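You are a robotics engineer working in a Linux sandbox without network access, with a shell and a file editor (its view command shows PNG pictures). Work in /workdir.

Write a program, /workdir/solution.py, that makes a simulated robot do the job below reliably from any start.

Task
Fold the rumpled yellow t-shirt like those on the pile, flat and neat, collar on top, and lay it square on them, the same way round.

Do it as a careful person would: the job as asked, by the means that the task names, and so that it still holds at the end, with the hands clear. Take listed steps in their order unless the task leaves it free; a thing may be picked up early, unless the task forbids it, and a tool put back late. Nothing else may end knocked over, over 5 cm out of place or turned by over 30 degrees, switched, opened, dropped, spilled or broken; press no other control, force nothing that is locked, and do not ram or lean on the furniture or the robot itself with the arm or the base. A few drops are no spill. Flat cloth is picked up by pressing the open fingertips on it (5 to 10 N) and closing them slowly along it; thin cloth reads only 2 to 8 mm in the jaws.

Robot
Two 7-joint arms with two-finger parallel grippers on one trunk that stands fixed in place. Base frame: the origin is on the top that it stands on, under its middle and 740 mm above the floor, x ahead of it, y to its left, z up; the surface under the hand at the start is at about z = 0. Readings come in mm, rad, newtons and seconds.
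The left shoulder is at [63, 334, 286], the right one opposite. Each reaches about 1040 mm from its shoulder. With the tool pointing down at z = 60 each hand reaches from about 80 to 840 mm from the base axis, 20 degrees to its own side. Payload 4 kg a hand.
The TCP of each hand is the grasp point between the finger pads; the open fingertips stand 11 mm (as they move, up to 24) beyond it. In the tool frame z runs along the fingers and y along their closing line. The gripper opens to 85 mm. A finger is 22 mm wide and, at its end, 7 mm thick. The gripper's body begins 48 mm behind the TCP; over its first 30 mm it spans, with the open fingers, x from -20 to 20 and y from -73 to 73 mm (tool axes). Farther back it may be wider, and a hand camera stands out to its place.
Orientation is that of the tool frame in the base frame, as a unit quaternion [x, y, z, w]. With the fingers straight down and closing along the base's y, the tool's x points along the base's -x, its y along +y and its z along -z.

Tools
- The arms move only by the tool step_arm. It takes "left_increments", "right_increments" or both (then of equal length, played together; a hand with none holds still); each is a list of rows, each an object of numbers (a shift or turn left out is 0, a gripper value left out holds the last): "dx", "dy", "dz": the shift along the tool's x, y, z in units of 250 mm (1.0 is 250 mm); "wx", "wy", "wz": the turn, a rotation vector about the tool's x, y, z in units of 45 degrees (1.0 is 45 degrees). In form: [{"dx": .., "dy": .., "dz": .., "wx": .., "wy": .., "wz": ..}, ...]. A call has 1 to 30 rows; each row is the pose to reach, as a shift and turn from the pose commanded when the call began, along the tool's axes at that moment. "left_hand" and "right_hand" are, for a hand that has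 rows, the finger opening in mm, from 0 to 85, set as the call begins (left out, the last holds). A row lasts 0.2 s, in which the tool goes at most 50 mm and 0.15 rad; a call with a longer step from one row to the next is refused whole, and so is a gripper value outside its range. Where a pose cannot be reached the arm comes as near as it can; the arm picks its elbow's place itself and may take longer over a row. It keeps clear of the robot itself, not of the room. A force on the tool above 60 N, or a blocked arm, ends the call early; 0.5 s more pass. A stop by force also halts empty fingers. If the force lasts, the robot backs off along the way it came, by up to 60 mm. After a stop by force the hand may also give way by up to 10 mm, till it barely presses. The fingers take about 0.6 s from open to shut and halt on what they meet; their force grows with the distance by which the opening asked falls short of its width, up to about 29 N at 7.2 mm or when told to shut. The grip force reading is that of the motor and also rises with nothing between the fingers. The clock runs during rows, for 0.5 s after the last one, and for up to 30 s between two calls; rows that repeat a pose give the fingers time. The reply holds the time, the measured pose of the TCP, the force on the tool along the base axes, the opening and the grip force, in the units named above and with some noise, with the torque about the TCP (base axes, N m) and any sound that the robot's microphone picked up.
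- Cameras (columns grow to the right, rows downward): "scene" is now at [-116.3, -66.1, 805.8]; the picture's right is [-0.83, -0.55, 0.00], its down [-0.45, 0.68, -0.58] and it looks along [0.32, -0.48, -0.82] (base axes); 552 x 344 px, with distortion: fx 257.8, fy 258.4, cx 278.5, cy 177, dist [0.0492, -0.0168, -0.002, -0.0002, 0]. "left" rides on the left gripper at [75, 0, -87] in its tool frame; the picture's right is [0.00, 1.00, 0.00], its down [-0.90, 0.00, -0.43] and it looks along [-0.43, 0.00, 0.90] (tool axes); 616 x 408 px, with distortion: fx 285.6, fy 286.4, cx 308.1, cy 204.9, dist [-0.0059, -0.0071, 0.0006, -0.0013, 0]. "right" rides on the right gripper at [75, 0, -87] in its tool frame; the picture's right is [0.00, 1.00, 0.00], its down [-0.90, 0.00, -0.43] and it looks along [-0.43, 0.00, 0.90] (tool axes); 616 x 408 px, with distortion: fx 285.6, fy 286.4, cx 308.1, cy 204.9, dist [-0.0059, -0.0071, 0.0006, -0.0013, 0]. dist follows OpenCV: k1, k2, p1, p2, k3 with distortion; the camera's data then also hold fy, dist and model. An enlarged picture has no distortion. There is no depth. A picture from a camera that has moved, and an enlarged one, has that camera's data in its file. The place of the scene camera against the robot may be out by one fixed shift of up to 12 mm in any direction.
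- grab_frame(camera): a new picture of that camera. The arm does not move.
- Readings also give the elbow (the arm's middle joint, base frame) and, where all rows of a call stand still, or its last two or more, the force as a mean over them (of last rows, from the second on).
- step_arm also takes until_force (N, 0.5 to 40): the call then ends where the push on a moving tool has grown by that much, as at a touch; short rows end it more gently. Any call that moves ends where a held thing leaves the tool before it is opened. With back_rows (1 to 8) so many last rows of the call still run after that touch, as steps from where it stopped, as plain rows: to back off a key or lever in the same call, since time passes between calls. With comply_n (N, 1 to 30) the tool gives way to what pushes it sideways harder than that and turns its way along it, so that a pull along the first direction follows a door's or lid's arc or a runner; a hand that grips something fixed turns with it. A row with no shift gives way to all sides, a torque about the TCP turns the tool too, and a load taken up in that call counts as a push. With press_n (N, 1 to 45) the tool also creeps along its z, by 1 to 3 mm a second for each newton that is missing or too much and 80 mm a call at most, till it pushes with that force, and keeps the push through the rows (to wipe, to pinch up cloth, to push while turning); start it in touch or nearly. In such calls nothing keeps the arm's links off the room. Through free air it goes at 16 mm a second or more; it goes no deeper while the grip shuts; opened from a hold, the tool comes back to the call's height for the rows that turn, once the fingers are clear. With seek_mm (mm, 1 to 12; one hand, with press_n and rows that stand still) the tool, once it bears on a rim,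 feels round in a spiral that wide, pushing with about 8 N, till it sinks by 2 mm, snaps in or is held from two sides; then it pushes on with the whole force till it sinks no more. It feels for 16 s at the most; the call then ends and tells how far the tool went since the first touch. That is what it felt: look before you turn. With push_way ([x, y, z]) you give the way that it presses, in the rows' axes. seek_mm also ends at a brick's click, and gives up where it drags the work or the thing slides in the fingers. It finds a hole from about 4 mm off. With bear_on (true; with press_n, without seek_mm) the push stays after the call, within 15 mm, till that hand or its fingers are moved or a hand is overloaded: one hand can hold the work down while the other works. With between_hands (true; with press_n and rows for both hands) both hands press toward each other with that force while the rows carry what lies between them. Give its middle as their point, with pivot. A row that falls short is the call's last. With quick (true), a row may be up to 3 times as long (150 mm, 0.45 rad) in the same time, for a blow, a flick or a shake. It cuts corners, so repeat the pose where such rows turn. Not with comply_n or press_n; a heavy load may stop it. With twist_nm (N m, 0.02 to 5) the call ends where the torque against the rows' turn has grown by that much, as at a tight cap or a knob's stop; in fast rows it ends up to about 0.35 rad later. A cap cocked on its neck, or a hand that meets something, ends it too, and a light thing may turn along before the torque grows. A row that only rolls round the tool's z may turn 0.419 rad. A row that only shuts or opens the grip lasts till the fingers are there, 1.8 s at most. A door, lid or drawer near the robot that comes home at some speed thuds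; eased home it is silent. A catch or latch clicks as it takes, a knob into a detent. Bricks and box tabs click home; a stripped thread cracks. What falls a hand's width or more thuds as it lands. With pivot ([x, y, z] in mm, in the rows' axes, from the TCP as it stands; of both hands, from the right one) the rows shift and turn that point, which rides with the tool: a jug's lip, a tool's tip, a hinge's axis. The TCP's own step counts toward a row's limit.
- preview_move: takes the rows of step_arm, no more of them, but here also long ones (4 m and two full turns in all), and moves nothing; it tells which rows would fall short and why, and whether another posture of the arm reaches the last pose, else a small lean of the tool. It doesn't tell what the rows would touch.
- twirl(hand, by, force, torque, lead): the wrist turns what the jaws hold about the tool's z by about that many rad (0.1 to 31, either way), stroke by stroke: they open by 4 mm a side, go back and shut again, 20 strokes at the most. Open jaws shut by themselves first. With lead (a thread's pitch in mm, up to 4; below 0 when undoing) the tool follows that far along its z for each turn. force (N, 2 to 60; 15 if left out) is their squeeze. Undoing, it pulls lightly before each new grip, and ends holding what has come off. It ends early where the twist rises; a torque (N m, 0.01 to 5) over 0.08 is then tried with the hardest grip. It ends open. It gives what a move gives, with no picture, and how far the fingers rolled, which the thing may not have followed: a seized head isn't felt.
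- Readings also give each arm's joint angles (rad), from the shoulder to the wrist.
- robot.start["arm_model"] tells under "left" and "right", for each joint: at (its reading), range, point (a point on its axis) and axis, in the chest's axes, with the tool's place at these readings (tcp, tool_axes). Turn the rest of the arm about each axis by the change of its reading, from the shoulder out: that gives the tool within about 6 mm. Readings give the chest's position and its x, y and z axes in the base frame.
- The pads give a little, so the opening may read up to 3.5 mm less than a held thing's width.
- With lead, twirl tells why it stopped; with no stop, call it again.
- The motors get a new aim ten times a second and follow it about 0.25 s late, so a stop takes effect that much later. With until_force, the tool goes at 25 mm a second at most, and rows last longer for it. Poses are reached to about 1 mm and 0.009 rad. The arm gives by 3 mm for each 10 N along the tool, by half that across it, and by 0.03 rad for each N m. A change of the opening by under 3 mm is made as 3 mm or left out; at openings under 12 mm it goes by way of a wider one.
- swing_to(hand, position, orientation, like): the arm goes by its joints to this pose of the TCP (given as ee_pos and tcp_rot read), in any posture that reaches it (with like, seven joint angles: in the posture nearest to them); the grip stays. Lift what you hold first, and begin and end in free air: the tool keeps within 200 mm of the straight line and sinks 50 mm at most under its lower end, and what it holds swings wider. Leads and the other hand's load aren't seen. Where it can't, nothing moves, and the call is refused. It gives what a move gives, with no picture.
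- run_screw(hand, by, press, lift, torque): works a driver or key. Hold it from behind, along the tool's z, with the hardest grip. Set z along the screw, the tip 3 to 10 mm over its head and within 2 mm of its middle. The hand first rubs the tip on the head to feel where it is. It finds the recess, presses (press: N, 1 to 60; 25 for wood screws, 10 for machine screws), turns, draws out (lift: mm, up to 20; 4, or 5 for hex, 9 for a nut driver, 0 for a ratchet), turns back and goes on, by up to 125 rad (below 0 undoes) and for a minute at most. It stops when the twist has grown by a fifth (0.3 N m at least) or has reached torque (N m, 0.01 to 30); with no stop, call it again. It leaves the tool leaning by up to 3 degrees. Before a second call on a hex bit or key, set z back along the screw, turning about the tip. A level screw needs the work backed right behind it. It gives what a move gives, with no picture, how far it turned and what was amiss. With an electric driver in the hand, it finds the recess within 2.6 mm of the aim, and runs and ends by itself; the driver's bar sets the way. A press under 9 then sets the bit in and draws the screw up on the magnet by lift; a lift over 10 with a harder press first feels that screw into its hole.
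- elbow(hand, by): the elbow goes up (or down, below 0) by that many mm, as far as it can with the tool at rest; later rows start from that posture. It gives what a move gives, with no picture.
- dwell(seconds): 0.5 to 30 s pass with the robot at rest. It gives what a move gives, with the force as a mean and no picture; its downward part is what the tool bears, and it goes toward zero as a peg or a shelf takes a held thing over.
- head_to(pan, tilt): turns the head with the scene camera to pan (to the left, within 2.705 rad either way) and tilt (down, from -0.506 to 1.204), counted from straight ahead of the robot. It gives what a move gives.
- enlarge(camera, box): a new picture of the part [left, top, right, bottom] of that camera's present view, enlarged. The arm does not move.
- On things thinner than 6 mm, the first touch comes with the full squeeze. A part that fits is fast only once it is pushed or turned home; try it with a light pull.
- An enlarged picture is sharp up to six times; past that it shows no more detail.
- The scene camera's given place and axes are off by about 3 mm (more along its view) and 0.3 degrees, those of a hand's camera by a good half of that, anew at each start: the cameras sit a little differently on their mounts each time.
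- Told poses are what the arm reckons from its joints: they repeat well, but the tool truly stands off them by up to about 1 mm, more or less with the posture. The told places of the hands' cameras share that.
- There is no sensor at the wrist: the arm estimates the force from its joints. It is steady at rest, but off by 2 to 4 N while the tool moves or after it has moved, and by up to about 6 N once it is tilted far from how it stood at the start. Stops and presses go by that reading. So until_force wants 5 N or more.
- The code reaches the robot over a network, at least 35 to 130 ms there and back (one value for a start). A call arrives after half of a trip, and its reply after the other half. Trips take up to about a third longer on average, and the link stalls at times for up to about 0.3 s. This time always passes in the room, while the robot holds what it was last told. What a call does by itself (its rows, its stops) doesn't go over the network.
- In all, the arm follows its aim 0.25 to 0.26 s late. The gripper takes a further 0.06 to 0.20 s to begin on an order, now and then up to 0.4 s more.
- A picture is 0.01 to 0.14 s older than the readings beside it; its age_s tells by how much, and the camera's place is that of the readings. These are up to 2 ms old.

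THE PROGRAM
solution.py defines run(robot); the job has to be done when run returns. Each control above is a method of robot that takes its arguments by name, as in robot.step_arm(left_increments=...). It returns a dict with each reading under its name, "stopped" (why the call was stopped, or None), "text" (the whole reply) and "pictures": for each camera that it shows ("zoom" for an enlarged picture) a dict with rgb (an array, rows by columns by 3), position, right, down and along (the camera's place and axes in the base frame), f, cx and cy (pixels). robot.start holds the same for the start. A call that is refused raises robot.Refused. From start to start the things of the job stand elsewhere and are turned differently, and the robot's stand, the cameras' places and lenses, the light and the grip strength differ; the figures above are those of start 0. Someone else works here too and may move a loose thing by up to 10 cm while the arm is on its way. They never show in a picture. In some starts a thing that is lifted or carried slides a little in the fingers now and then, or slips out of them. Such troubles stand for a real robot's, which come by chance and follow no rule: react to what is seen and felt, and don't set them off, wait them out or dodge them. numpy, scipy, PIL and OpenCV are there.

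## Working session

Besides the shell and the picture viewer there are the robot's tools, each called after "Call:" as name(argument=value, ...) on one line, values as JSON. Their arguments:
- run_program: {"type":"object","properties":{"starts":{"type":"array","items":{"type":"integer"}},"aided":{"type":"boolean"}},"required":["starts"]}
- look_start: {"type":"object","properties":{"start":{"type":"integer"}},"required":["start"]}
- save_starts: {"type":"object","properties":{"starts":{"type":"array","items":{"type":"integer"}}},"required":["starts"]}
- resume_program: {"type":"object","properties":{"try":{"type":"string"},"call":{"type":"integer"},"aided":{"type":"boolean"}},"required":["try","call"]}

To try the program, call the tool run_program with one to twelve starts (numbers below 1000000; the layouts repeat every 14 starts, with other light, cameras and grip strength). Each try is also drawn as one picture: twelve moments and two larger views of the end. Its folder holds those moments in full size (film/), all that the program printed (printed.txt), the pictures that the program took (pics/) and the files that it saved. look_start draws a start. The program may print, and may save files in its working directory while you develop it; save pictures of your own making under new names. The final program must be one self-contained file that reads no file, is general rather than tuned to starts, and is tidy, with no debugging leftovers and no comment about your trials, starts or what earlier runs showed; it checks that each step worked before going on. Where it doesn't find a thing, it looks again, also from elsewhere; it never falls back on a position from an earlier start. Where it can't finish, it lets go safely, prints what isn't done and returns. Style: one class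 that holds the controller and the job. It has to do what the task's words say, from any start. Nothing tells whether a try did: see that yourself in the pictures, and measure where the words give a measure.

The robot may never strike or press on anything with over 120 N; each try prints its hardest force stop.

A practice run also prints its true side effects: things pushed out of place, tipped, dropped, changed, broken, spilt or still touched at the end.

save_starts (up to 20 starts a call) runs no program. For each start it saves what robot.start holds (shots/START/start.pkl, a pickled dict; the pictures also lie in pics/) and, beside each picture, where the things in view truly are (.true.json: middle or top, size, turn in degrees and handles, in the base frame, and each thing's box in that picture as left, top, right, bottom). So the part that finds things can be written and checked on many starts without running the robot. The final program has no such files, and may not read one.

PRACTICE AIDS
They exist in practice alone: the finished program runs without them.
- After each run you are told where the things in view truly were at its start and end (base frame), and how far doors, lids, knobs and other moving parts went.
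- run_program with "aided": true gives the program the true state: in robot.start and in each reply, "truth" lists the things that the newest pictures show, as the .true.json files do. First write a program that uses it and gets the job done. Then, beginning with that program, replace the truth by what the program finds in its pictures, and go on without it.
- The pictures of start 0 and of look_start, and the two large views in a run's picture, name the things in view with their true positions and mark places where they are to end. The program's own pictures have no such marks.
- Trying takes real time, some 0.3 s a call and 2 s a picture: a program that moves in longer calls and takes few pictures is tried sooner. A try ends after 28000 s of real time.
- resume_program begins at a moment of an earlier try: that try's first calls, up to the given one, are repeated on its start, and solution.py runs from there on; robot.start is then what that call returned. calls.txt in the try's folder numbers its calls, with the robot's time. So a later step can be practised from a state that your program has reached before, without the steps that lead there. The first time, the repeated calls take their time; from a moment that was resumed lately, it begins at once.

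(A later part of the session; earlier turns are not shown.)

```bash
cd /workdir; sed -n 860,1400p dev/core.py
```

```text
                last, placed = "tip" if last != "tip" else None, False
        raise Trouble("the shirt would not lie flat")

    def choose_pair(self, tips, held):
        """Plans the next lift of a shirt whose hem does not show: by its ends, or else by a fresh tip."""
        pairs = []
        for a, b in itertools.combinations(tips, 2):
            span = norm(a.point - b.point)
            if held is None:
                merit = span / 4 if span > 300 else -np.inf
            else:
                across = unit(bearing(held[0] - held[1]) + np.pi / 2)
                old, fresh = sorted((a, b), key=lambda tip: abs((tip.point - held[0]) @ across))
                merit = abs((fresh.point - held[0]) @ across) / 4 - abs(span - 340) / 12 if span > 220 else -np.inf
                merit += 25 * (norm(held - old.point).min() < 60)
            if merit > -np.inf:
                pairs.append((merit - 80 * (a.fill + b.fill) + 8 * self.random.random(), a, b))
        plans = [(merit, self.plan_lift(*map(self.tip_grip, order))) for merit, a, b in sorted(pairs, key=lambda pair: -pair[0])[:4]
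                 for order in ((a, b), (b, a))]
        plans = [(plan.cost / 4 - merit, plan) for merit, plan in plans if plan.cost < FEASIBLE]
        return min(plans, key=lambda option: option[0])[1] if plans else None

    # -------------------------------------------------------------------- folding

    def plan_either_way(self, tracks, tilt=0.0):
        """Plans a visit of two tracks, giving each to the hand that suits it."""
        return min((self.plan_visit(dict(zip(HANDS, order)), tilt) for order in (tracks, tracks[::-1])),
                   key=lambda plan: plan.cost)

    @staticmethod
    def side_tracks(frame, side, grips, edges):
        """Arcs that carry the grips (u, v) over, so that the folded side's edge runs through edges (u)."""
        tracks = []
        for (u, v), edge in zip(grips, edges):
            crease = edge - side * 5
            arm = abs(u - crease)
            arc = [(arm, TOUCH_Z), (0.8 * arm, 26 + 0.45 * arm), (0.1 * arm, 26 + 0.8 * arm),
                   (-0.6 * arm, 34 + 0.45 * arm), (8 - arm, 35)]
            tracks.append([(*to_table(frame, (crease + side * out, v)), z, frame[2] + side * np.pi / 2) for out, z in arc])
        return tracks

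    def half_tracks(self, frame, grips, top):
        """Tracks that carry the hem's corners (u, v) up the back, leaving the pile's length below top (v)."""
        crease = top - self.pile.size[1] - 20
        tracks = []
        for u, v in grips:
            arm = crease - v
            arc = [(v, TOUCH_Z), (crease - 10, TOUCH_Z + 0.9 * arm), (crease + arm - 25, 80), (crease + arm, 48)]
            tracks.append([(*to_table(frame, (u, along)), z, frame[2] + np.pi) for along, z in arc])
        return tracks

    def choose_work_place(self):
        """Picks where the shirt is spread out: on bare table, with every fold in easy reach."""
        blurred = cv2.GaussianBlur(np.minimum(self.floor_cost, 60), (0, 0), 65)
        self.work_middle = self.cells.reshape(-1, 2)[np.argmin(blurred)]
        grips = [(s * u, v) for s in (1, -1) for u, v in ((142, 18), (175, 345))]
        hems = self.cells[::8, ::8][self.floor_cost[::8, ::8] < 5]
        places = []
        for angle in np.linspace(-1.5, 1.5, 13):
            pinches = hems[:, None] + to_table(np.array([0, 0, angle]), grips)
            costs = self.site_costs(hems, angle) + (8 * excess(55 - sample(self.room, pinches))
                                                    + excess(165 - norm(pinches))).sum(1)
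            for _ in range(3):
                best = np.argmin(costs)
                places.append((costs[best], np.array([*hems[best], angle])))
                costs = costs + 1e4 * (norm(hems - hems[best]) < 35)
        least = np.inf
        frames = [frame for _, frame in sorted(places, key=lambda place: place[0])[:18]]
        for _ in range(5):
            before = least
            for frame in frames:
                cost = self.site_costs(frame[None, :2], frame[2])[0]
                for step_cost in self.work_costs(frame):
                    cost += step_cost
                    if cost > least:
                        break
                else:
                    least, self.work = cost, frame
            if before - least < 8:
                return
            frames = self.work + np.r_[np.eye(3), -np.eye(3), [[1, 0, -1], [-1, 0, 1]]] * [14, 24, 0.06]

    def site_costs(self, hems, angle):
        """Costs of spreading the shirt out with its hem's middle at these places."""
        points = hems[:, None] + to_table(np.array([0, 0, angle]), self.pattern())
        return (25 * np.minimum(sample(self.floor_cost, points), 200).mean(1) + 4 * abs(angle)
                + 2.5 * (norm(points.mean(1) - self.work_middle) / 100) ** 2
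                + 12 * abs(wrap(angle + np.pi - self.pile.frame[2])))

    def work_costs(self, frame):
        """Costs of the folds and of the last lay, for a shirt in this frame."""
        half = self.pile.size[0] / 2
        yield self.plan_visit({h: [(*p, frame[2] + s * np.pi / 2) for p in self.slope(
            to_table(frame, (s * 135, 14)), frame[2] + np.pi, LENGTH)[::-1]] for h, s in SIDE.items()}).cost
        yield self.plan_either_way(self.half_tracks(frame, [(half - 16, 14), (16 - half, 14)], LENGTH), 0.1).cost
        for s in (1, -1):
            yield self.plan_side(frame, s, (s * 142, 18), [(s * 222, 318), (s * 175, 345)], [s * half] * 2).cost

    def plan_side(self, frame, side, hem, sleeves, edges):
        """Plans a side fold; the sleeve is gripped as far out as the reach allows."""
        best = None
        for sleeve in sleeves:
            loss = 0.6 * abs(sleeve[0] - sleeves[0][0])
            if best is None or loss < best.cost:
                plan = self.plan_either_way(self.side_tracks(frame, side, [hem, sleeve], edges))
                plan.cost += loss
                best = plan if best is None or plan.cost < best.cost else best
        return best

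    @staticmethod
    def extreme(local, way):
        """The point of an outline that lies farthest that way."""
        reach = local @ way / norm(np.asarray(way, float))
        return local[reach > reach.max() - 2].mean(0)

    @staticmethod
    def edge(local, side, low, high):
        """Where the outline runs on one side (u), between two values of v."""
        band = local[(local[:, 1] > low) & (local[:, 1] < high) & (side * local[:, 0] > 0), 0]
        if not len(band):
            raise Trouble("the shirt has lost its shape")
        return np.median(band)

    def fold(self, plan, opening, what):
        if plan.cost > 2 * FEASIBLE:
            raise Trouble(f"{what} is out of reach")
        self.pinch(plan, opening)
        self.carry_out(plan, 3, -4, 32)
        self.release(plan)

    def fold_sides(self, shirt, frame):
        """Folds both sides, with their sleeves, onto the back; returns the strip and its frame."""
        half = self.pile.size[0] / 2
        for side in (1, -1):
            local = to_frame(frame, shirt.outline)
            hem = self.extreme(local[local[:, 1] < 100], (side, -1)) + [-side * 15, 17]
            tip = self.extreme(local[local[:, 1] > 200], (side, 0.3)) - [side * 17, 5]
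            sleeves = [tip] + [local[np.argmin(abs(local[:, 0] - side * u) - 0.3 * local[:, 1])] - (0, 18)
                               for u in np.arange(side * tip[0] - 25, 160, -22)]
            edges = [side * half] * 2
            if side < 0:
                edges = [(self.edge(local, 1, *band) - 3 * half) / 2 for band in ((30, 100), (280, 360))]
            self.fold(self.plan_side(frame, side, hem, sleeves, edges), 26, "the side")
            pattern = self.pattern(half, half if side < 0 else 1000)
            self.shirt_at = to_table(frame, pattern).mean(0)
            shirt = self.find_shirt(8)
            frame = self.fit(shirt, pattern[abs(pattern[:, 0]) <= HALF_BODY], frame)[0]
            if (side * to_frame(frame, shirt.outline)[:, 0]).max() > half + 30:
                raise Trouble("a side fold did not hold")
        return shirt, frame

    def fold_in_half(self, strip, frame):
        """Folds the hem up over the back; returns the packet, still face down, and its frame."""
        local = to_frame(frame, strip.outline)
        hem = np.median(local[(local[:, 1] < 60) & (abs(local[:, 0]) < 80), 1])
        grips = [(self.edge(local, side, hem + 15, hem + 70) - side * 17, hem + 14) for side in (1, -1)]
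        self.fold(self.plan_either_way(self.half_tracks(frame, grips, local[:, 1].max()), 0.1), 38, "the hem")
        self.shirt_at = to_table(frame, (0, LENGTH - self.pile.size[1] / 2))
        return self.check_packet(frame[2])

    def check_packet(self, toward):
        packet = self.find_shirt(16, 400)
        frame, size = self.packet_frame(packet, toward)
        if abs(size - self.pile.size).max() > 40 or packet.squareness < 0.8:
            raise Trouble("the folded shirt is not neat")
        return packet, frame

    # ------------------------------------------------------------------- stacking

    def plan_push(self, frame, goal, laden):
        """Plans to slide the pile from one frame to another, with the open fingers against one side.

        Beside a laden pile the hand stays upright, so that it keeps off the shirt on top.
        """
        shift = to_frame(frame, goal[:2])
        axis = np.argmax(abs(shift))
        side = -np.sign(shift[axis]) * np.eye(2)[axis]
        track = [(*to_table(at, side * (self.pile.size / 2 + gap)), PUSH_Z, goal[2] + axis * np.pi / 2, 0, 0 if laden else np.nan)
                 for at, gap in ((frame, 40), (goal, 11), (goal, 36))]
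        return min((self.plan_visit({h: track}, tall=-100) for h in HANDS), key=lambda plan: plan.cost)

    def push(self, goal, laden):
        plan = self.plan_push(self.pile.frame, goal, laden)
        if plan.cost > 2 * FEASIBLE:
            raise Trouble("the side of the pile is out of reach")
        self.approach(plan, 85, True)
        self.carry_out(plan, 3, 4, 22)
        self.carry_out(plan, 4, 6, 35)
        self.carry_out(plan, 6, -1, 110)
        self.pile.frame = goal

    def fold_end_grips(self, packet, frame):
        local, grips = to_frame(frame, packet.outline), {}
        for h, side in SIDE.items():
            u = self.edge(local, side, local[:, 1].min() + 20, local[:, 1].min() + 70) - side * 16
            grips[h] = (*to_table(frame, (u, local[abs(local[:, 0] - u) < 10, 1].min() + 17)), TOUCH_Z, frame[2] + np.pi)
        return grips

    def plan_turn_over(self, grips, pile):
        """Plans to hang the packet from its folded end and to lay it face up on a pile in this frame."""
        gap, grasp = np.subtract(*grips.values())[:2], np.add(*grips.values())[:2] / 2
        angle, span = np.pi / 2 + wrap(bearing(gap) - np.pi / 2), norm(gap)
        stations = [(*(grasp + out * unit(angle - np.pi / 2)), z, angle, span) for out, z in ((15, 80), (125, 290))]
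        stations += [(*to_table(pile, (0, out + 42 - self.pile.size[1] / 2)), self.pile.top + z,
                      np.pi / 2 + wrap(pile[2] - np.pi), span)
                     for out, z in self.descent]
        return self.plan_visit(self.pair_tracks(grips, stations), 0.12, tall=2 * LOW)

    descent = ((265, 300), (235, 250), (195, 220), (15, 60), (0, 46))

    def choose_route(self, packet, grips):
        """Frames through which the pile is slid, in one or two legs, to where both hands reach it."""
        home, size = self.pile.frame, self.pile.size
        rim = np.array(list(itertools.product(np.linspace(-0.5, 0.5, 5), repeat=2))) * size
        free = np.minimum(self.lanes, -packet.depth - 15)

        def leg(start, way, lengths):
            cost = 0
            for length in lengths:
                frame = start + [*length * unit(way), 0]
                room = sample(free, to_table(frame, rim)).min()
                if room < -15:
                    return
                cost = max(cost, 2 * excess(15 - room))
                yield frame, cost + length / 60

        routes = []
        for way in home[2] + np.arange(4) * np.pi / 2:
            for corner, cost in leg(home, way, range(40, 500, 20)):
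                routes.append((cost, [home, corner]))
                for side in (1, -1):
                    routes += [(cost + more + 8, [home, corner, berth])
                               for berth, more in leg(corner, way + side * np.pi / 2, range(60, 360, 30))]
        guesses = [cost + max(norm(to_table(route[-1], (0, -size[1] / 2)) - self.shoulder[h][:2]) for h in HANDS) / 8
                   for cost, route in routes]
        least, best = np.inf, None
        for i in np.argsort(guesses)[:200]:
            cost, route = routes[i]
            for start, goal in zip(route, route[1:]):
                cost += (self.plan_push(start, goal, False).cost + self.plan_push(goal, start, True).cost) / 3
            if cost < least:
                cost += self.plan_turn_over(grips, route[-1]).cost
            if cost < least:
                least, best = cost, route
        if least > 3 * FEASIBLE:
            raise Trouble("the pile cannot be brought within reach of both hands")
        return best

    def stack(self, packet, frame):
        """Fetches the pile, turns the packet over onto it, and slides the pile back to its place."""
        grips = self.fold_end_grips(packet, frame)
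        route = self.choose_route(packet, grips)
        for goal in route[1:]:
            self.push(goal, False)
        self.locate_pile(self.pile.frame[:2])
        self.fold(self.plan_turn_over(grips, self.pile.frame), 44, "the pile")
        self.shirt_at = self.pile.frame[:2]
        self.look_at(self.pile.frame[:2], 400, 130)
        for goal in route[-2::-1]:
            self.push(goal, True)
        self.look_at(self.pile.frame[:2], 400, 130)

    def do_job(self):
        self.withdraw()
        self.survey()
        self.choose_work_place()
        for attempt in range(3):
            try:
                strip = self.fold_sides(*self.spread_out())
                packet = self.fold_in_half(*strip)
                self.locate_pile(self.pile.frame[:2])
                self.stack(*packet)
                return
            except Trouble as trouble:
                print(trouble)
                self.let_go()


def run(robot):
    ShirtFolder(robot).do_job()
```

```bash
cd /workdir; cat dev/mk2.sh; echo ----; cat dev/wrap.py; echo ----; cat dev/job25.py; echo ----; cat dev/job32.py; echo ----; cat dev/smoke.py; echo ----; cat dev/dry.py; ls; ls dev; nproc
```

```text
#!/bin/bash
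# usage: mk2.sh <<< 'def job(f): ...'
cd /workdir; python3 - <<'P' > solution.py
s=open('dev/core.py').read()
print(s[:s.index("\n\ndef run(robot)")]+open('dev/wrap.py').read())
P
cat >> solution.py; python3 -m py_compile solution.py
----


# ---------------------------------------------------------------- development only
import time as _time, traceback as _tb, pickle as _pk
np.set_printoptions(precision=2, suppress=True, linewidth=220)
_LOG = open("log.txt", "w")
_T0 = _time.time()
def log(*a):
    _LOG.write(" ".join(str(x) for x in a) + "\n"); _LOG.flush()


class Spy:
    def __init__(self, robot):
        self._r, self.start, self.Refused, self.n, self.t, self.pics = robot, robot.start, robot.Refused, 0, 0, 0
    def __getattr__(self, name):
        def call(**k):
            self.n += 1
            try:
                r = getattr(self._r, name)(**k)
            except self.Refused as e:
                log("  REFUSED", name, str(e)[:400]); raise
            if "left_ee_pos" in r:
                self.t = r["time"]
                hs = [h for h in HANDS if h + "_increments" in k or k.get("hand") == h]
                opt = {a: b for a, b in k.items() if not a.endswith("_increments") and a not in ("position", "orientation", "like")}
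                log(f"  #{self.n} [{r['time']:.1f}] {name[:4]}", len(k.get(hs[0] + "_increments", [])) if hs else "", opt,
                    *(f"|{h[0]} {np.round(r[h+'_ee_pos']).astype(int).tolist()} F={r[h+'_ft_force']} w={r[h+'_width']} g={r[h+'_gripper_force']} j={np.round(r[h+'_joint angles'],1).tolist()}" for h in hs),
                    ("STOPPED " + str(r["stopped"])) if r["stopped"] else "")
                note = [l for l in r["text"].split("\n") if not l.startswith(("left_", "right_", "time", "chest", "head", "left joints", "right joints", "stops so far"))]
                if note: log("    NOTE", str(note)[:500])
            elif r.get("pictures"):
                log(f"  #{self.n} picture", k)
                t = r.get("truth")
                if t:
                    t = t["things"] if isinstance(t, dict) else t
                    for o in t:
                        if o["name"] == "yellow t-shirt" and o.get("own_corners"):
                            log("    TRUTH", np.array(o["own_corners"], int).tolist(), np.array(o["neck"], int).tolist(), o.get("lies_open"), o.get("top_z"))
                        elif o["name"].startswith("folded") and o.get("centre"):
                            log("    TRUTH pile", o["centre"], o["yaw"])
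            return r
        return call


def _brief(x):
    if isinstance(x, SimpleNamespace):
        return "{" + " ".join(f"{k}={_brief(v)}" for k, v in vars(x).items() if k in ("cost", "point", "fill", "area", "middle", "squareness", "ink", "box", "sides", "top", "hem", "sleeves")) + "}"
    if isinstance(x, (tuple, list)):
        return "(" + ", ".join(_brief(v) for v in x[:9]) + ")"
    if isinstance(x, np.ndarray):
        return str(x) if x.size < 13 else f"arr(max {abs(x).max():.0f})"
    if isinstance(x, dict):
        return "dict"
    return f"{x:.2f}" if isinstance(x, (float, np.floating)) else str(x)


def _traced(name):
    plain = getattr(ShirtFolder, name)
    static = isinstance(ShirtFolder.__dict__[name], staticmethod)
    def method(self, *a, **k):
        if name not in QUIET: log(f"[{self.robot.t:.0f}s {_time.time() - _T0:.0f}r] > {name}", _brief(a))
        try:
            out = plain(*a, **k) if static else plain(self, *a, **k)
        except Trouble as e:
            log("  TROUBLE in", name, e); raise
        if out is not None: log(f"   < {name}", _brief(out))
        if name == "find_shirt": self.shot(out)
        if name in ("survey", "choose_work_place", "locate_pile"):
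            log("   state", self.pile, self.work, self.work_middle)
        if name == "choose_work_place":
            _pk.dump({k: getattr(self, k) for k in ("pile", "work", "work_middle")}, open("state.pkl", "wb"))
            cv2.imwrite("room.png", np.clip(self.room + 128, 0, 255).astype(np.uint8))
        if name in ("pinch", "finish_lay"): log("   poses", {h: p[a[0].marks[3 if name == "pinch" else -4]] for h, p in a[0].poses.items()})
        return out
    return method


class Dev(ShirtFolder):
    shots = 0
    def shot(self, thing):
        self.shots += 1
        v = thing.view.astype(np.uint8).copy()
        px = lambda p: tuple(int(round(a)) for a in (np.asarray(p)[:2] - ORIGIN) / CELL)
        for p in thing.outline[::3]: v[px(p)[::-1]] = (255, 255, 255)
        for t in ShirtFolder.tips(thing): cv2.line(v, px(t.point), px(t.point + 25 * unit(t.line)), (255, 0, 0), 1)
        for h in HANDS:
            cv2.circle(v, px(self.shoulder[h]), 23, (0, 255, 255), 1)
        cv2.circle(v, px((0, 0)), 25, (0, 255, 255), 1)
        cx, cy = px(thing.middle)
        v = cv2.getRectSubPix(v, (340, 340), (cx, cy)).transpose(1, 0, 2)[::-1, ::-1, ::-1].copy()
        cv2.putText(v, f"{self.shots} t={self.robot.t:.0f} #{self.robot.n} {np.round(thing.middle).astype(int)}", (3, 13), 0, 0.42, (255, 255, 255))
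        cv2.imwrite(f"shot{self.shots:02d}.png", v)


QUIET = ("tips", "find_hem", "flaws", "fit", "plan_lift")
for _name in ("survey locate_pile choose_work_place find_shirt tips find_hem flaws draw_out lay_face_down choose_pair pinch lift lay_down finish_lay "
              "let_go spread_out fold_sides fold_in_half check_packet push choose_route stack fold inspect correct").split():
    if _name in ShirtFolder.__dict__:
        setattr(Dev, _name, _traced(_name))


def restore(f, run):
    vars(f).update(_pk.load(open(f"/workdir/runs/{run}/state.pkl", "rb")))
    f.room = cv2.imread(f"/workdir/runs/{run}/room.png", 0).astype(np.float32) - 128
    f.lanes = depth_map((f.room > 0) | f.pile_cells(35))
    bases = np.min([norm(f.cells - f.shoulder[h][:2]) for h in HANDS], 0)
    farther = np.max([norm(f.cells - f.shoulder[h][:2]) for h in HANDS], 0)
    f.floor_cost = (excess(25 - f.room) + 0.4 * excess(190 - bases) + 3 * excess(80 - norm(f.cells))
                    + 0.1 * excess(farther - 760) + excess(40 - f.cells[..., 0])).astype(np.float32)


def peek(f, hand):
    """Head picture of a hand."""
    p = f.pose[hand][:3] - [0, 0, 100]
    f.robot.head_to(pan=float(bearing(p)), tilt=float(np.arctan2(806 - p[2], norm(p[:2]))))
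    f.robot.enlarge(camera="scene", box=[166, 87, 386, 257])


def run(robot):
    try:
        job(Dev(Spy(robot)))
    except BaseException:
        log(_tb.format_exc()); print(_tb.format_exc().splitlines()[-1])
    log("END", _time.time() - _T0)


----
def job(f):
    global LIFTS
    LIFTS = 9
    rnd = np.random.default_rng(int(np.asarray(f.robot.start["pictures"]["scene"]["rgb"]).sum()))
    def hem_grips(frame, hem):
        v = "ABCD"[rnd.integers(4)]
        gap = hem[0].point - hem[1].point
        ang = bearing(gap) - np.pi / 2
        grips = []
        for s, tip in zip((1, -1), hem):
            fr = np.array([*tip.point, ang])
            if v == "A": grips.append((*(tip.point - 19 * unit(tip.line)), TOUCH_Z, tip.line))
            if v == "B": grips.append((*(tip.point - 11 * unit(tip.line)), TOUCH_Z, tip.line))
            if v == "C": grips.append((*to_table(fr, (-s * 13, 8)), TOUCH_Z, ang + s * np.pi / 2))
            if v == "D": grips.append((*to_table(fr, (-s * 10, 9)), TOUCH_Z, ang + np.pi))
        f._drag = int(rnd.choice([0, 0, 70]))
        log("   VARIANT", v, "drag", f._drag, "span", round(norm(gap)))
        return grips, dict(A=38, B=32, C=34, D=32)[v], dict(A=18, B=16, C=22, D=5)[v]
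    f.hem_grips = hem_grips
    f.drag = lambda: f._drag
    plain = f.flat_enough
    def flat_enough(flaws, lift):
        ok = plain(flaws, lift) or (lift >= 7 and flaws.top < 25 and flaws.sides < 25)
        log("   FLAT", lift, ok)
        return ok
    f.flat_enough = flat_enough
    f.withdraw(); f.survey(); f.choose_work_place()
    try:
        strip = f.fold_sides(*f.spread_out())
        packet = f.turn_over(*f.fold_in_half(*strip))
        f.locate_pile(f.pile.frame[:2])
        f.stack(*packet)
        f.look_at(f.pile.frame[:2], 400, 130)
        f.look_at(f.pile.frame[:2], 300, 330)
        print("done")
    except Trouble as t:
        print("TROUBLE", t)
----
def job(f):
    restore(f, "025_start7")
    f.shirt_at = np.array([490., 145])
    f.pile.size = np.array([185., 223])
    packet, frame = f.check_packet(0.49)
    grips = f.fold_end_grips(packet, frame)
    f.push(np.array([647.45, 385.58, -3.1]), False)
    f.locate_pile(f.pile.frame[:2])
    f.descent = DESCENT
    plan = f.plan_turn_over(grips, f.pile.frame)
    f.pinch(plan, 44)
    last = 3
    for k in (-5, -4):
        f.carry_out(plan, last, k, 32 if last == 3 else 22); peek(f, "left"); last = k
    f.release(plan)
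    f.look_at(f.pile.frame[:2], 400, 130)
    f.look_at(f.pile.frame[:2], 400, 400)
DESCENT = ((265, 300), (235, 250), (195, 222), (60, 115), (5, 72))
----
import sys; sys.path.insert(0,'dev')
from off import *
class Kin:
    class Refused(Exception): pass
    def __init__(s,start):
        s.start=start; s.r=dict(start); s.r['stopped']=None; s.r['text']=''; s.n=0
    def out(s): s.n+=1; return dict(s.r)
    def dwell(s,**k): return s.out()
    def swing_to(s,hand,position,orientation,like):
        s.r[hand+'_ee_pos']=position; s.r[hand+'_tcp_rot']=orientation; return s.out()
    def step_arm(s,**k):
        for h in HANDS:
            rows=k.get(h+'_increments')
            if not rows: continue
            assert 1<=len(rows)<=30
            a=np.array([[r[c] for c in ('dx','dy','dz','wx','wy','wz')] for r in rows])*([250]*3+[np.pi/4]*3)
            b=np.vstack([np.zeros(6),a]); q=3 if k.get('quick') else 1
            assert norm(np.diff(b[:,:3],axis=0)).max()<=50*q,'long row'
            R=Rotation.from_rotvec(b[:,3:]); assert (R[:-1].inv()*R[1:]).magnitude().max()<=0.15*q,'turn row'
            T=Rotation.from_quat(s.r[h+'_tcp_rot'])
            s.r[h+'_ee_pos']=(np.array(s.r[h+'_ee_pos'])+T.apply(a[-1,:3])).tolist(); s.r[h+'_tcp_rot']=(T*R[-1]).as_quat().tolist()
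            if h+'_hand' in k: s.r[h+'_width']=max(k[h+'_hand'],3); s.r[h+'_gripper_force']=25 if k[h+'_hand']<1 else 0
        return s.out()
def synth(f,poly,ink=0,emblem=None):
    mask=np.zeros(GRID[::-1],np.uint8); cv2.fillPoly(mask,[np.round((poly-ORIGIN)/CELL).astype(np.int32)],1)
    c=cv2.findContours(mask,cv2.RETR_EXTERNAL,cv2.CHAIN_APPROX_NONE)[0][0]; outline=ORIGIN+CELL*c[:,0]; box=cv2.minAreaRect(outline.astype(np.float32))
    return SimpleNamespace(mask=mask,outline=outline,area=mask.sum()*4,box=box,view=np.dstack([mask*200.]*3),middle=np.array(cv2.minEnclosingCircle(outline.astype(np.float32))[0]),squareness=mask.sum()*4/np.prod(box[1]),ink=ink,emblem=emblem,depth=depth_map(mask))
WORK={0:(184,216,-1.19),4:(150,248,-1.25),11:(246,224,-1.25),2:(184,8,0.56),7:(184,24,0.5)}
if __name__=='__main__':
  for s in map(int,sys.argv[1:]):
    f,heap,pic=setup(s); f.robot=Kin(f.robot.start); f.reply=f.robot.dwell()
    f.work=np.array(WORK[s],float); f.work_middle=to_table(f.work,(0,200)); f.withdraw()
    rect=np.array([(-1,-1),(1,-1),(1,1),(-1,1)])*[94.5,114.5]
    seq=[lambda:synth(f,to_table(f.work,f.pattern()))]*4+[lambda:synth(f,to_table(f.work,f.pattern(94))),lambda:synth(f,to_table(f.work,f.pattern(94,94))),
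         lambda:synth(f,to_table(f.work,rect+[0,315])),lambda:synth(f,to_table(np.array([*f.shirt_at,f.toward]),rect),3000,f.shirt_at)]
    f.find_shirt=lambda *a:seq.pop(0)()
    cp=f.check_packet
    def check(t): f.toward=t; return cp(t)
    f.check_packet=check
    fo=f.fold
    def fold(plan,o,w): print('  fold',w,round(plan.cost,1),list(plan.poses),round(time.time()-t0)); fo(plan,o,w)
    f.fold=fold
    t0=time.time()
    f.flat_enough=lambda fl,lift:(print('  flaws',fl),lift>=3)[1] or seq.insert(0,seq[0])
    f.find_shirt=lambda *a:seq[0]()
    sh=f.spread_out(); print(s,'spread',round(time.time()-t0),f.robot.n)
    seq=seq[-4:]; f.find_shirt=lambda *a:seq.pop(0)()
    strip=f.fold_sides(*sh); p=f.turn_over(*f.fold_in_half(*strip)); print('  packet at',p[1],'pile',f.pile.frame); f.stack(*p); print(s,'done',round(time.time()-t0),f.robot.n)
----
"""Runs solution.py's job on the kinematic fake, with a synthetic packet. usage: dry.py start x y yaw"""
import sys,os; sys.path.insert(0,'/workdir/dev')
from smoke import *
os.chdir('/tmp')
import importlib.util
sp=importlib.util.spec_from_file_location('sol','/workdir/solution.py'); sol=importlib.util.module_from_spec(sp); sp.loader.exec_module(sol)
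s=int(sys.argv[1]); at=np.array([float(a) for a in sys.argv[2:5]])
g,heap,pic=setup(s)
k=Kin(g.robot.start); k.head_to=lambda **a:k.out(); k.enlarge=lambda **a:{}; k.grab_frame=lambda camera:{'pictures':{camera:pic}}
f=sol.Dev(sol.Spy(k)); f.withdraw()
rect=np.array([(-1,-1),(1,-1),(1,1),(-1,1)])*[94.5,114.5]
def check(t):
    q=synth(f,to_table(np.array([*f.shirt_at,t]),rect),3000,f.shirt_at); return q,f.packet_frame(q,t)[0]
f.check_packet=check
f.locate_pile=lambda near:None
sol.job(f); sol._LOG.flush()
print(''.join(l[:200] for l in open('/tmp/log.txt') if not l.startswith(('  #','    NOTE'))))
__pycache__
dev
pics
runs
shots
solution.py
start0
v
base.py
core.py
core_v1.py
core_v2.py
core_v3.py
dry.py
endv.py
job25.py
job29.py
job30.py
job31.py
job32.py
last.sh
layv.py
mk.sh
mk2.sh
near.py
off.py
prof.py
shots.py
smoke.py
t1.py
t10.py
t11.py
t12.py
t13.py
t2.py
t3.py
t4.py
t5.py
t6.py
t7.py
t8.py
t9.py
viz.py
wrap.py
2
```

```bash
cd /workdir; cat dev/shots.py; echo ----; cat dev/near.py; echo ----; cat dev/endv.py; echo ----; cat dev/layv.py; echo ---; cat dev/off.py; echo ---; cat dev/t8.py; echo ---; cat dev/t13.py; ls -d */*_start* 2>/dev/null | tail -50
```

```text
import sys,glob,cv2,numpy as np
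rows=[]
sc=float(sys.argv[1]); cols=int(sys.argv[2])
for d in sys.argv[3:]:
    fs=sorted(glob.glob(f'/workdir/runs/{d}/shot*.png'))
    ims=[cv2.resize(cv2.imread(f),None,fx=sc,fy=sc,interpolation=cv2.INTER_AREA) for f in fs]
    if not ims: continue
    cv2.putText(ims[0],d,(3,ims[0].shape[0]-6),0,0.5,(0,255,255),1)
    while len(ims)%cols: ims.append(np.zeros_like(ims[0]))
    rows+=[np.hstack(ims[i:i+cols]) for i in range(0,len(ims),cols)]
cv2.imwrite('/workdir/v/s.png',np.vstack(rows))
----
import sys,re; sys.path.insert(0,'/workdir/dev')
from viz import *
# usage: near.py cols res run:shot ...
def shot(run,k,res=1.0,half=300,z=5):
    fs=[x for x in sorted(glob.glob(f'/workdir/runs/{run}/pics/*.png')) if '000_' not in x]
    L=open(f'/workdir/runs/{run}/log.txt').read().split('\n'); n=-1; hits=[]
    for l in L:
        if ' picture ' in l: n+=1
        if '< find_shirt' in l: hits.append((n,np.array(re.search(r'middle=\[([^\]]*)\]',l).group(1).split(),float)))
    n,m=hits[k-1]
    return ortho(load(fs[n]),m[0]-half,m[0]+half,m[1]-half,m[1]+half,z=z,res=res,grid=False)
if __name__=='__main__':
    a=[x.split(':') for x in sys.argv[4:]]
    sheet([shot(r,int(k),float(sys.argv[2]),int(sys.argv[3])) for r,k in a],int(sys.argv[1]),'/workdir/v/s.png',sys.argv[4:])
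----
import sys; sys.path.insert(0,'/workdir/dev')
from viz import *
import pickle
ims=[];nm=[]
for run in sys.argv[2:]:
    s=int(run.split('start')[1])%14
    c={4:(582,-485),11:(782,-585),7:(635,681)}.get(s,(685,681) if s in (2,3,5,13) else (682,-485))
    fs=[x for x in sorted(glob.glob(f'/workdir/runs/{run}/pics/*.png')) if '000_' not in x]
    for x in fs:
        if 'zoom' in x: ims.append(cv2.resize(load(x)['rgb'],(400,310))); nm.append(run)
    for x in fs[-2:]:
        im=ortho(load(x),c[0]-200,c[0]+200,c[1]-200,c[1]+200,z=58,res=1.0,grid=False)
        w,h=(94,114) if c[1]>0 else (114,94)
        cv2.rectangle(im,(200-w,200-h),(200+w,200+h),(0,255,255),1)
        ims.append(im); nm.append(run)
sheet(ims,int(sys.argv[1]),'/workdir/v/s.png',nm)
----
import sys,re; sys.path.insert(0,'/workdir/dev')
from viz import *
ims=[];nm=[]
for run in sys.argv[1:]:
    fs=[x for x in sorted(glob.glob(f'/workdir/runs/{run}/pics/*.png')) if '/00' not in x]
    t=re.findall(r'TRUTH pile \[([-\d.]+), ([-\d.]+), 31.0\] ([-\d.]+)',open(f'/workdir/runs/{run}/log.txt').read())[-1]
    x,y,a=map(float,t); a=np.radians(a)
    for n in fs[-4:]:
        c=load(n)
        if 'zoom' in n: ims.append(cv2.resize(c['rgb'][40:-40,80:-80],(427,400)))
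        else:
            im=ortho(c,x-150,x+150,y-160,y+160,z=62,res=0.75,grid=False)
            R=np.array([[np.cos(a),-np.sin(a)],[np.sin(a),np.cos(a)]])
            q=np.array([(-1,-1),(1,-1),(1,1),(-1,1)])*[94.5,114.5]@R.T
            cv2.polylines(im,[np.int32(np.c_[160-q[:,1],150-q[:,0]]/0.75)],True,(0,255,255),1); ims.append(im)
        nm.append(run)
sheet(ims,4,'/workdir/v/s.png',nm)
---
import sys,pickle,time; sys.path.insert(0,'/workdir/dev')
from viz import *
import core
from core import *
np.set_printoptions(precision=2,suppress=True,linewidth=200)
class Fake:
    def __init__(s,n): s.start=pickle.load(open(f'/workdir/shots/{n%14}/start.pkl','rb'))
    def dwell(s,**k): return s.start
def setup(s,talk=False):
    f=ShirtFolder(Fake(s))
    pic=load(sorted(glob.glob(f'/workdir/runs/009_start{s}/pics/*_scene.png'))[-1])
    th=f.yellow_things(pic,30)
    if talk: print(s,[(np.round(t.middle),int(t.area),round(float(t.squareness),2),t.ink) for t in th])
    pile=max(th,key=lambda t:t.ink); heap=min(th,key=lambda t:t.ink)
    fr,size=f.packet_frame(pile,bearing(np.array(pile.box[0])-pile.emblem))
    tr=json.load(open(f'/workdir/shots/{s}/pics/000_scene.true.json'))['things']
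    fr[:2]=[o for o in tr if o['name'].startswith('folded')][0]['centre'][:2]
    f.pile=SimpleNamespace(frame=fr,size=np.array([189.,229]),top=42)
    if talk: print(fr,size)
    f.map_table(pic,heap); f.shirt_at=heap.middle
    return f,heap,pic
def up(v,x0=-150,x1=990,y0=-800,y1=860):
    i=lambda a,o:int((a-o)/2)
    return np.ascontiguousarray(v[i(y0,-1000):i(y1,-1000),i(x0,-250):i(x1,-250)].transpose(1,0,2)[::-1,::-1])
def px(p): return tuple(int(round(a)) for a in (np.asarray(p)[:2]-ORIGIN)/CELL)
---
import sys; sys.path.insert(0,'dev')
from smoke import *
from t2 import detail
f,heap,pic=setup(0); f.robot=Kin(f.robot.start); f.reply=f.robot.dwell()
f.work_middle=np.array([300,6.])
f.pose={'left':np.array([301,224,488,2.9,0,0.]),'right':np.array([302,-215,488,4.9,0,0.])}
starts={h:f.here(h) for h in HANDS}
angles=np.pi/2+np.linspace(-1.2,1.2,9); ways={a+s*np.pi/2:a for a in angles for s in (1,-1)}
span,length=438,330
for floor,end,heading in f.lay_places(span+110,length,ways,16):
    p=f.plan_lay(f.pair_tracks(starts,[(*q,ways[heading],span) for q in f.slope(end,heading,length)]))
    print(round(floor,1),end,round(heading,2),round(p.cost))
---
import sys,re; sys.path.insert(0,'dev')
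from smoke import *
f,heap,pic=setup(0)
S=pickle.load(open('/tmp/samples.pkl','rb')); rows=[]
for run,k,outline,ink,emblem,truth,view,mid in S:
    sh=synth(f,outline,ink,emblem); tips=f.tips(sh); like,hem=f.find_hem(sh,tips)
    C=np.array(truth[0])[:,:2]; neck=np.array(truth[1][:2])
    fr,off=f.fit(sh,f.pattern()); 
    T=synth(f,to_table(fr,f.pattern())).mask; iou=(T&sh.mask).sum()/(T|sh.mask).sum()
    err=norm(to_table(fr,(0,420))-neck)
    herr=-1 if hem is None else min(max(norm(hem[0].point-C[a]),norm(hem[1].point-C[1-a])) for a in (0,1))
    fl=f.flaws(sh,fr)[1]
    rows.append((iou,f"{run}:{k} iou {iou:.2f} near {(abs(off)<12).mean():.2f} neck_err {err:.0f} | like {like:.2f} hem_err {herr:.0f} area {sh.area/1000:.0f} ink {ink:.0f} sides {fl.sides:.0f} top {fl.top:.0f} hem {fl.hem:.0f} slv {fl.sleeves:.0f}"))
for r in sorted(rows)[::-1]:
    if 0.6<r[0]<0.9 or 'like 0.[789]' in r[1]: print(r[1])
runs/019_start4
runs/019_start6
runs/019_start7
runs/019_start9
runs/020_start0
runs/021_start0
runs/021_start11
runs/021_start2
runs/021_start4
runs/022_start0
runs/022_start1
runs/022_start10
runs/022_start11
runs/022_start12
runs/022_start2
runs/022_start3
runs/022_start4
runs/022_start5
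runs/022_start6
runs/022_start7
runs/022_start9
runs/023_start0
runs/023_start2
runs/024_start0
runs/024_start1
runs/024_start11
runs/024_start2
runs/024_start3
runs/024_start4
runs/024_start7
runs/024_start9
runs/025_start0
runs/025_start1
runs/025_start11
runs/025_start13
runs/025_start2
runs/025_start3
runs/025_start4
runs/025_start5
runs/025_start6
runs/025_start7
runs/025_start8
runs/025_start9
runs/026_start7
runs/027_start11
runs/028_start7
runs/029_start7
runs/030_start7
runs/031_start7
runs/032_start7
```

```bash
cd /workdir; rm -f v/s.png; python3 dev/shots.py 0.45 13 025_start0 025_start1 025_start2 025_start3 025_start4 025_start5 025_start6 025_start7 025_start8 025_start9 025_start11 025_start13; for r in 0 1 2 3 4 5 6 7 8 9 11 13; do echo "== $r: $(grep -E '> (draw_out|lay_face_down|choose_pair|fold_sides)|VARIANT|TROUBLE' runs/025_start$r/log.txt | sed -E 's/.*> (draw_out|lay_face_down|choose_pair|fold_sides).*(True|False), (True|False), (True|False)\)/\1(\2,\3,\4)/; s/.*> (draw_out|choose_pair|fold_sides).*/\1/; s/ +VARIANT (.) drag ([0-9]+).*/[\1\2]/; s/ +TROUBLE in /!/' | tr '\n' ' ' | sed 's/lay_face_down/lfd/g; s/True/T/g; s/False/F/g')"; done
```

```text
== 0: choose_pair draw_out !draw_out an arm was held up choose_pair 
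== 1: choose_pair draw_out choose_pair draw_out choose_pair choose_pair !pinch something is in the way of the fingers !lift something is in the way of the fingers choose_pair !pinch something is in the way of the fingers !lift something is in the way of the fingers choose_pair !pinch something is in the way of the fingers !lift something is in the way of the fingers choose_pair !pinch something is in the way of the fingers !lift something is in the way of the fingers choose_pair !pinch something is in the way of the fingers !lift something is in the way of the fingers choose_pair !pinch something is in the way of the fingers !lift something is in the way of the fingers !spread_out the shirt would not lie flat 
== 2: choose_pair draw_out choose_pair choose_pair choose_pair [D0] lfd(T,F,T) choose_pair lfd(F,T,F) [B0] lfd(T,F,T) fold_sides 
== 3: choose_pair draw_out choose_pair choose_pair choose_pair lfd(F,T,T) [B70] lfd(T,F,F) choose_pair [A70] lfd(T,T,T) !finish_lay there is no room to lay the shirt down !lfd there is no room to lay the shirt down choose_pair choose_pair !spread_out the shirt would not lie flat 
== 4: choose_pair draw_out choose_pair !finish_lay there is no room to lay the shirt down !lay_down there is no room to lay the shirt down choose_pair !finish_lay there is no room to lay the shirt down !lay_down there is no room to lay the shirt down choose_pair !finish_lay there is no room to lay the shirt down !lay_down there is no room to lay the shirt down choose_pair !finish_lay there is no room to lay the shirt down !lay_down there is no room to lay the shirt down choose_pair !finish_lay there is no room to lay the shirt down !lay_down there is no room to lay the shirt down choose_pair !finish_lay there is no room to lay the shirt down !lay_down there is no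 room to lay the shirt down choose_pair !finish_lay there is no room to lay the shirt down !lay_down there is no room to lay the shirt down choose_pair !finish_lay there is no room to lay the shirt down !lay_down there is no room to lay the shirt down !spread_out the shirt would not lie flat 
== 5: choose_pair draw_out choose_pair choose_pair choose_pair choose_pair choose_pair choose_pair choose_pair !finish_lay an arm was held up !lay_down an arm was held up !let_go an arm was held up !spread_out an arm was held up 
== 6: choose_pair draw_out choose_pair draw_out !draw_out an arm was held up !let_go an arm was held up !spread_out an arm was held up 
== 7: choose_pair draw_out choose_pair [A0] lfd(T,F,T) choose_pair [A70] lfd(T,F,T) lfd(F,F,T) [D0] lfd(T,F,F) lfd(F,F,F) [C0] lfd(T,F,F) fold_sides 
== 8: choose_pair draw_out choose_pair draw_out choose_pair !finish_lay there is no room to lay the shirt down !lay_down there is no room to lay the shirt down choose_pair !finish_lay there is no room to lay the shirt down !lay_down there is no room to lay the shirt down choose_pair [A70] lfd(T,F,F) fold_sides 
== 9: choose_pair draw_out choose_pair draw_out !draw_out an arm was held up choose_pair 
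== 11: choose_pair draw_out choose_pair [C0] lfd(T,T,F) lfd(F,F,F) [D0] lfd(T,F,F) fold_sides 
== 13: choose_pair draw_out choose_pair choose_pair [C70] lfd(T,F,F) lfd(F,F,T) choose_pair choose_pair choose_pair lfd(F,T,F) !spread_out the shirt would not lie flat 
```

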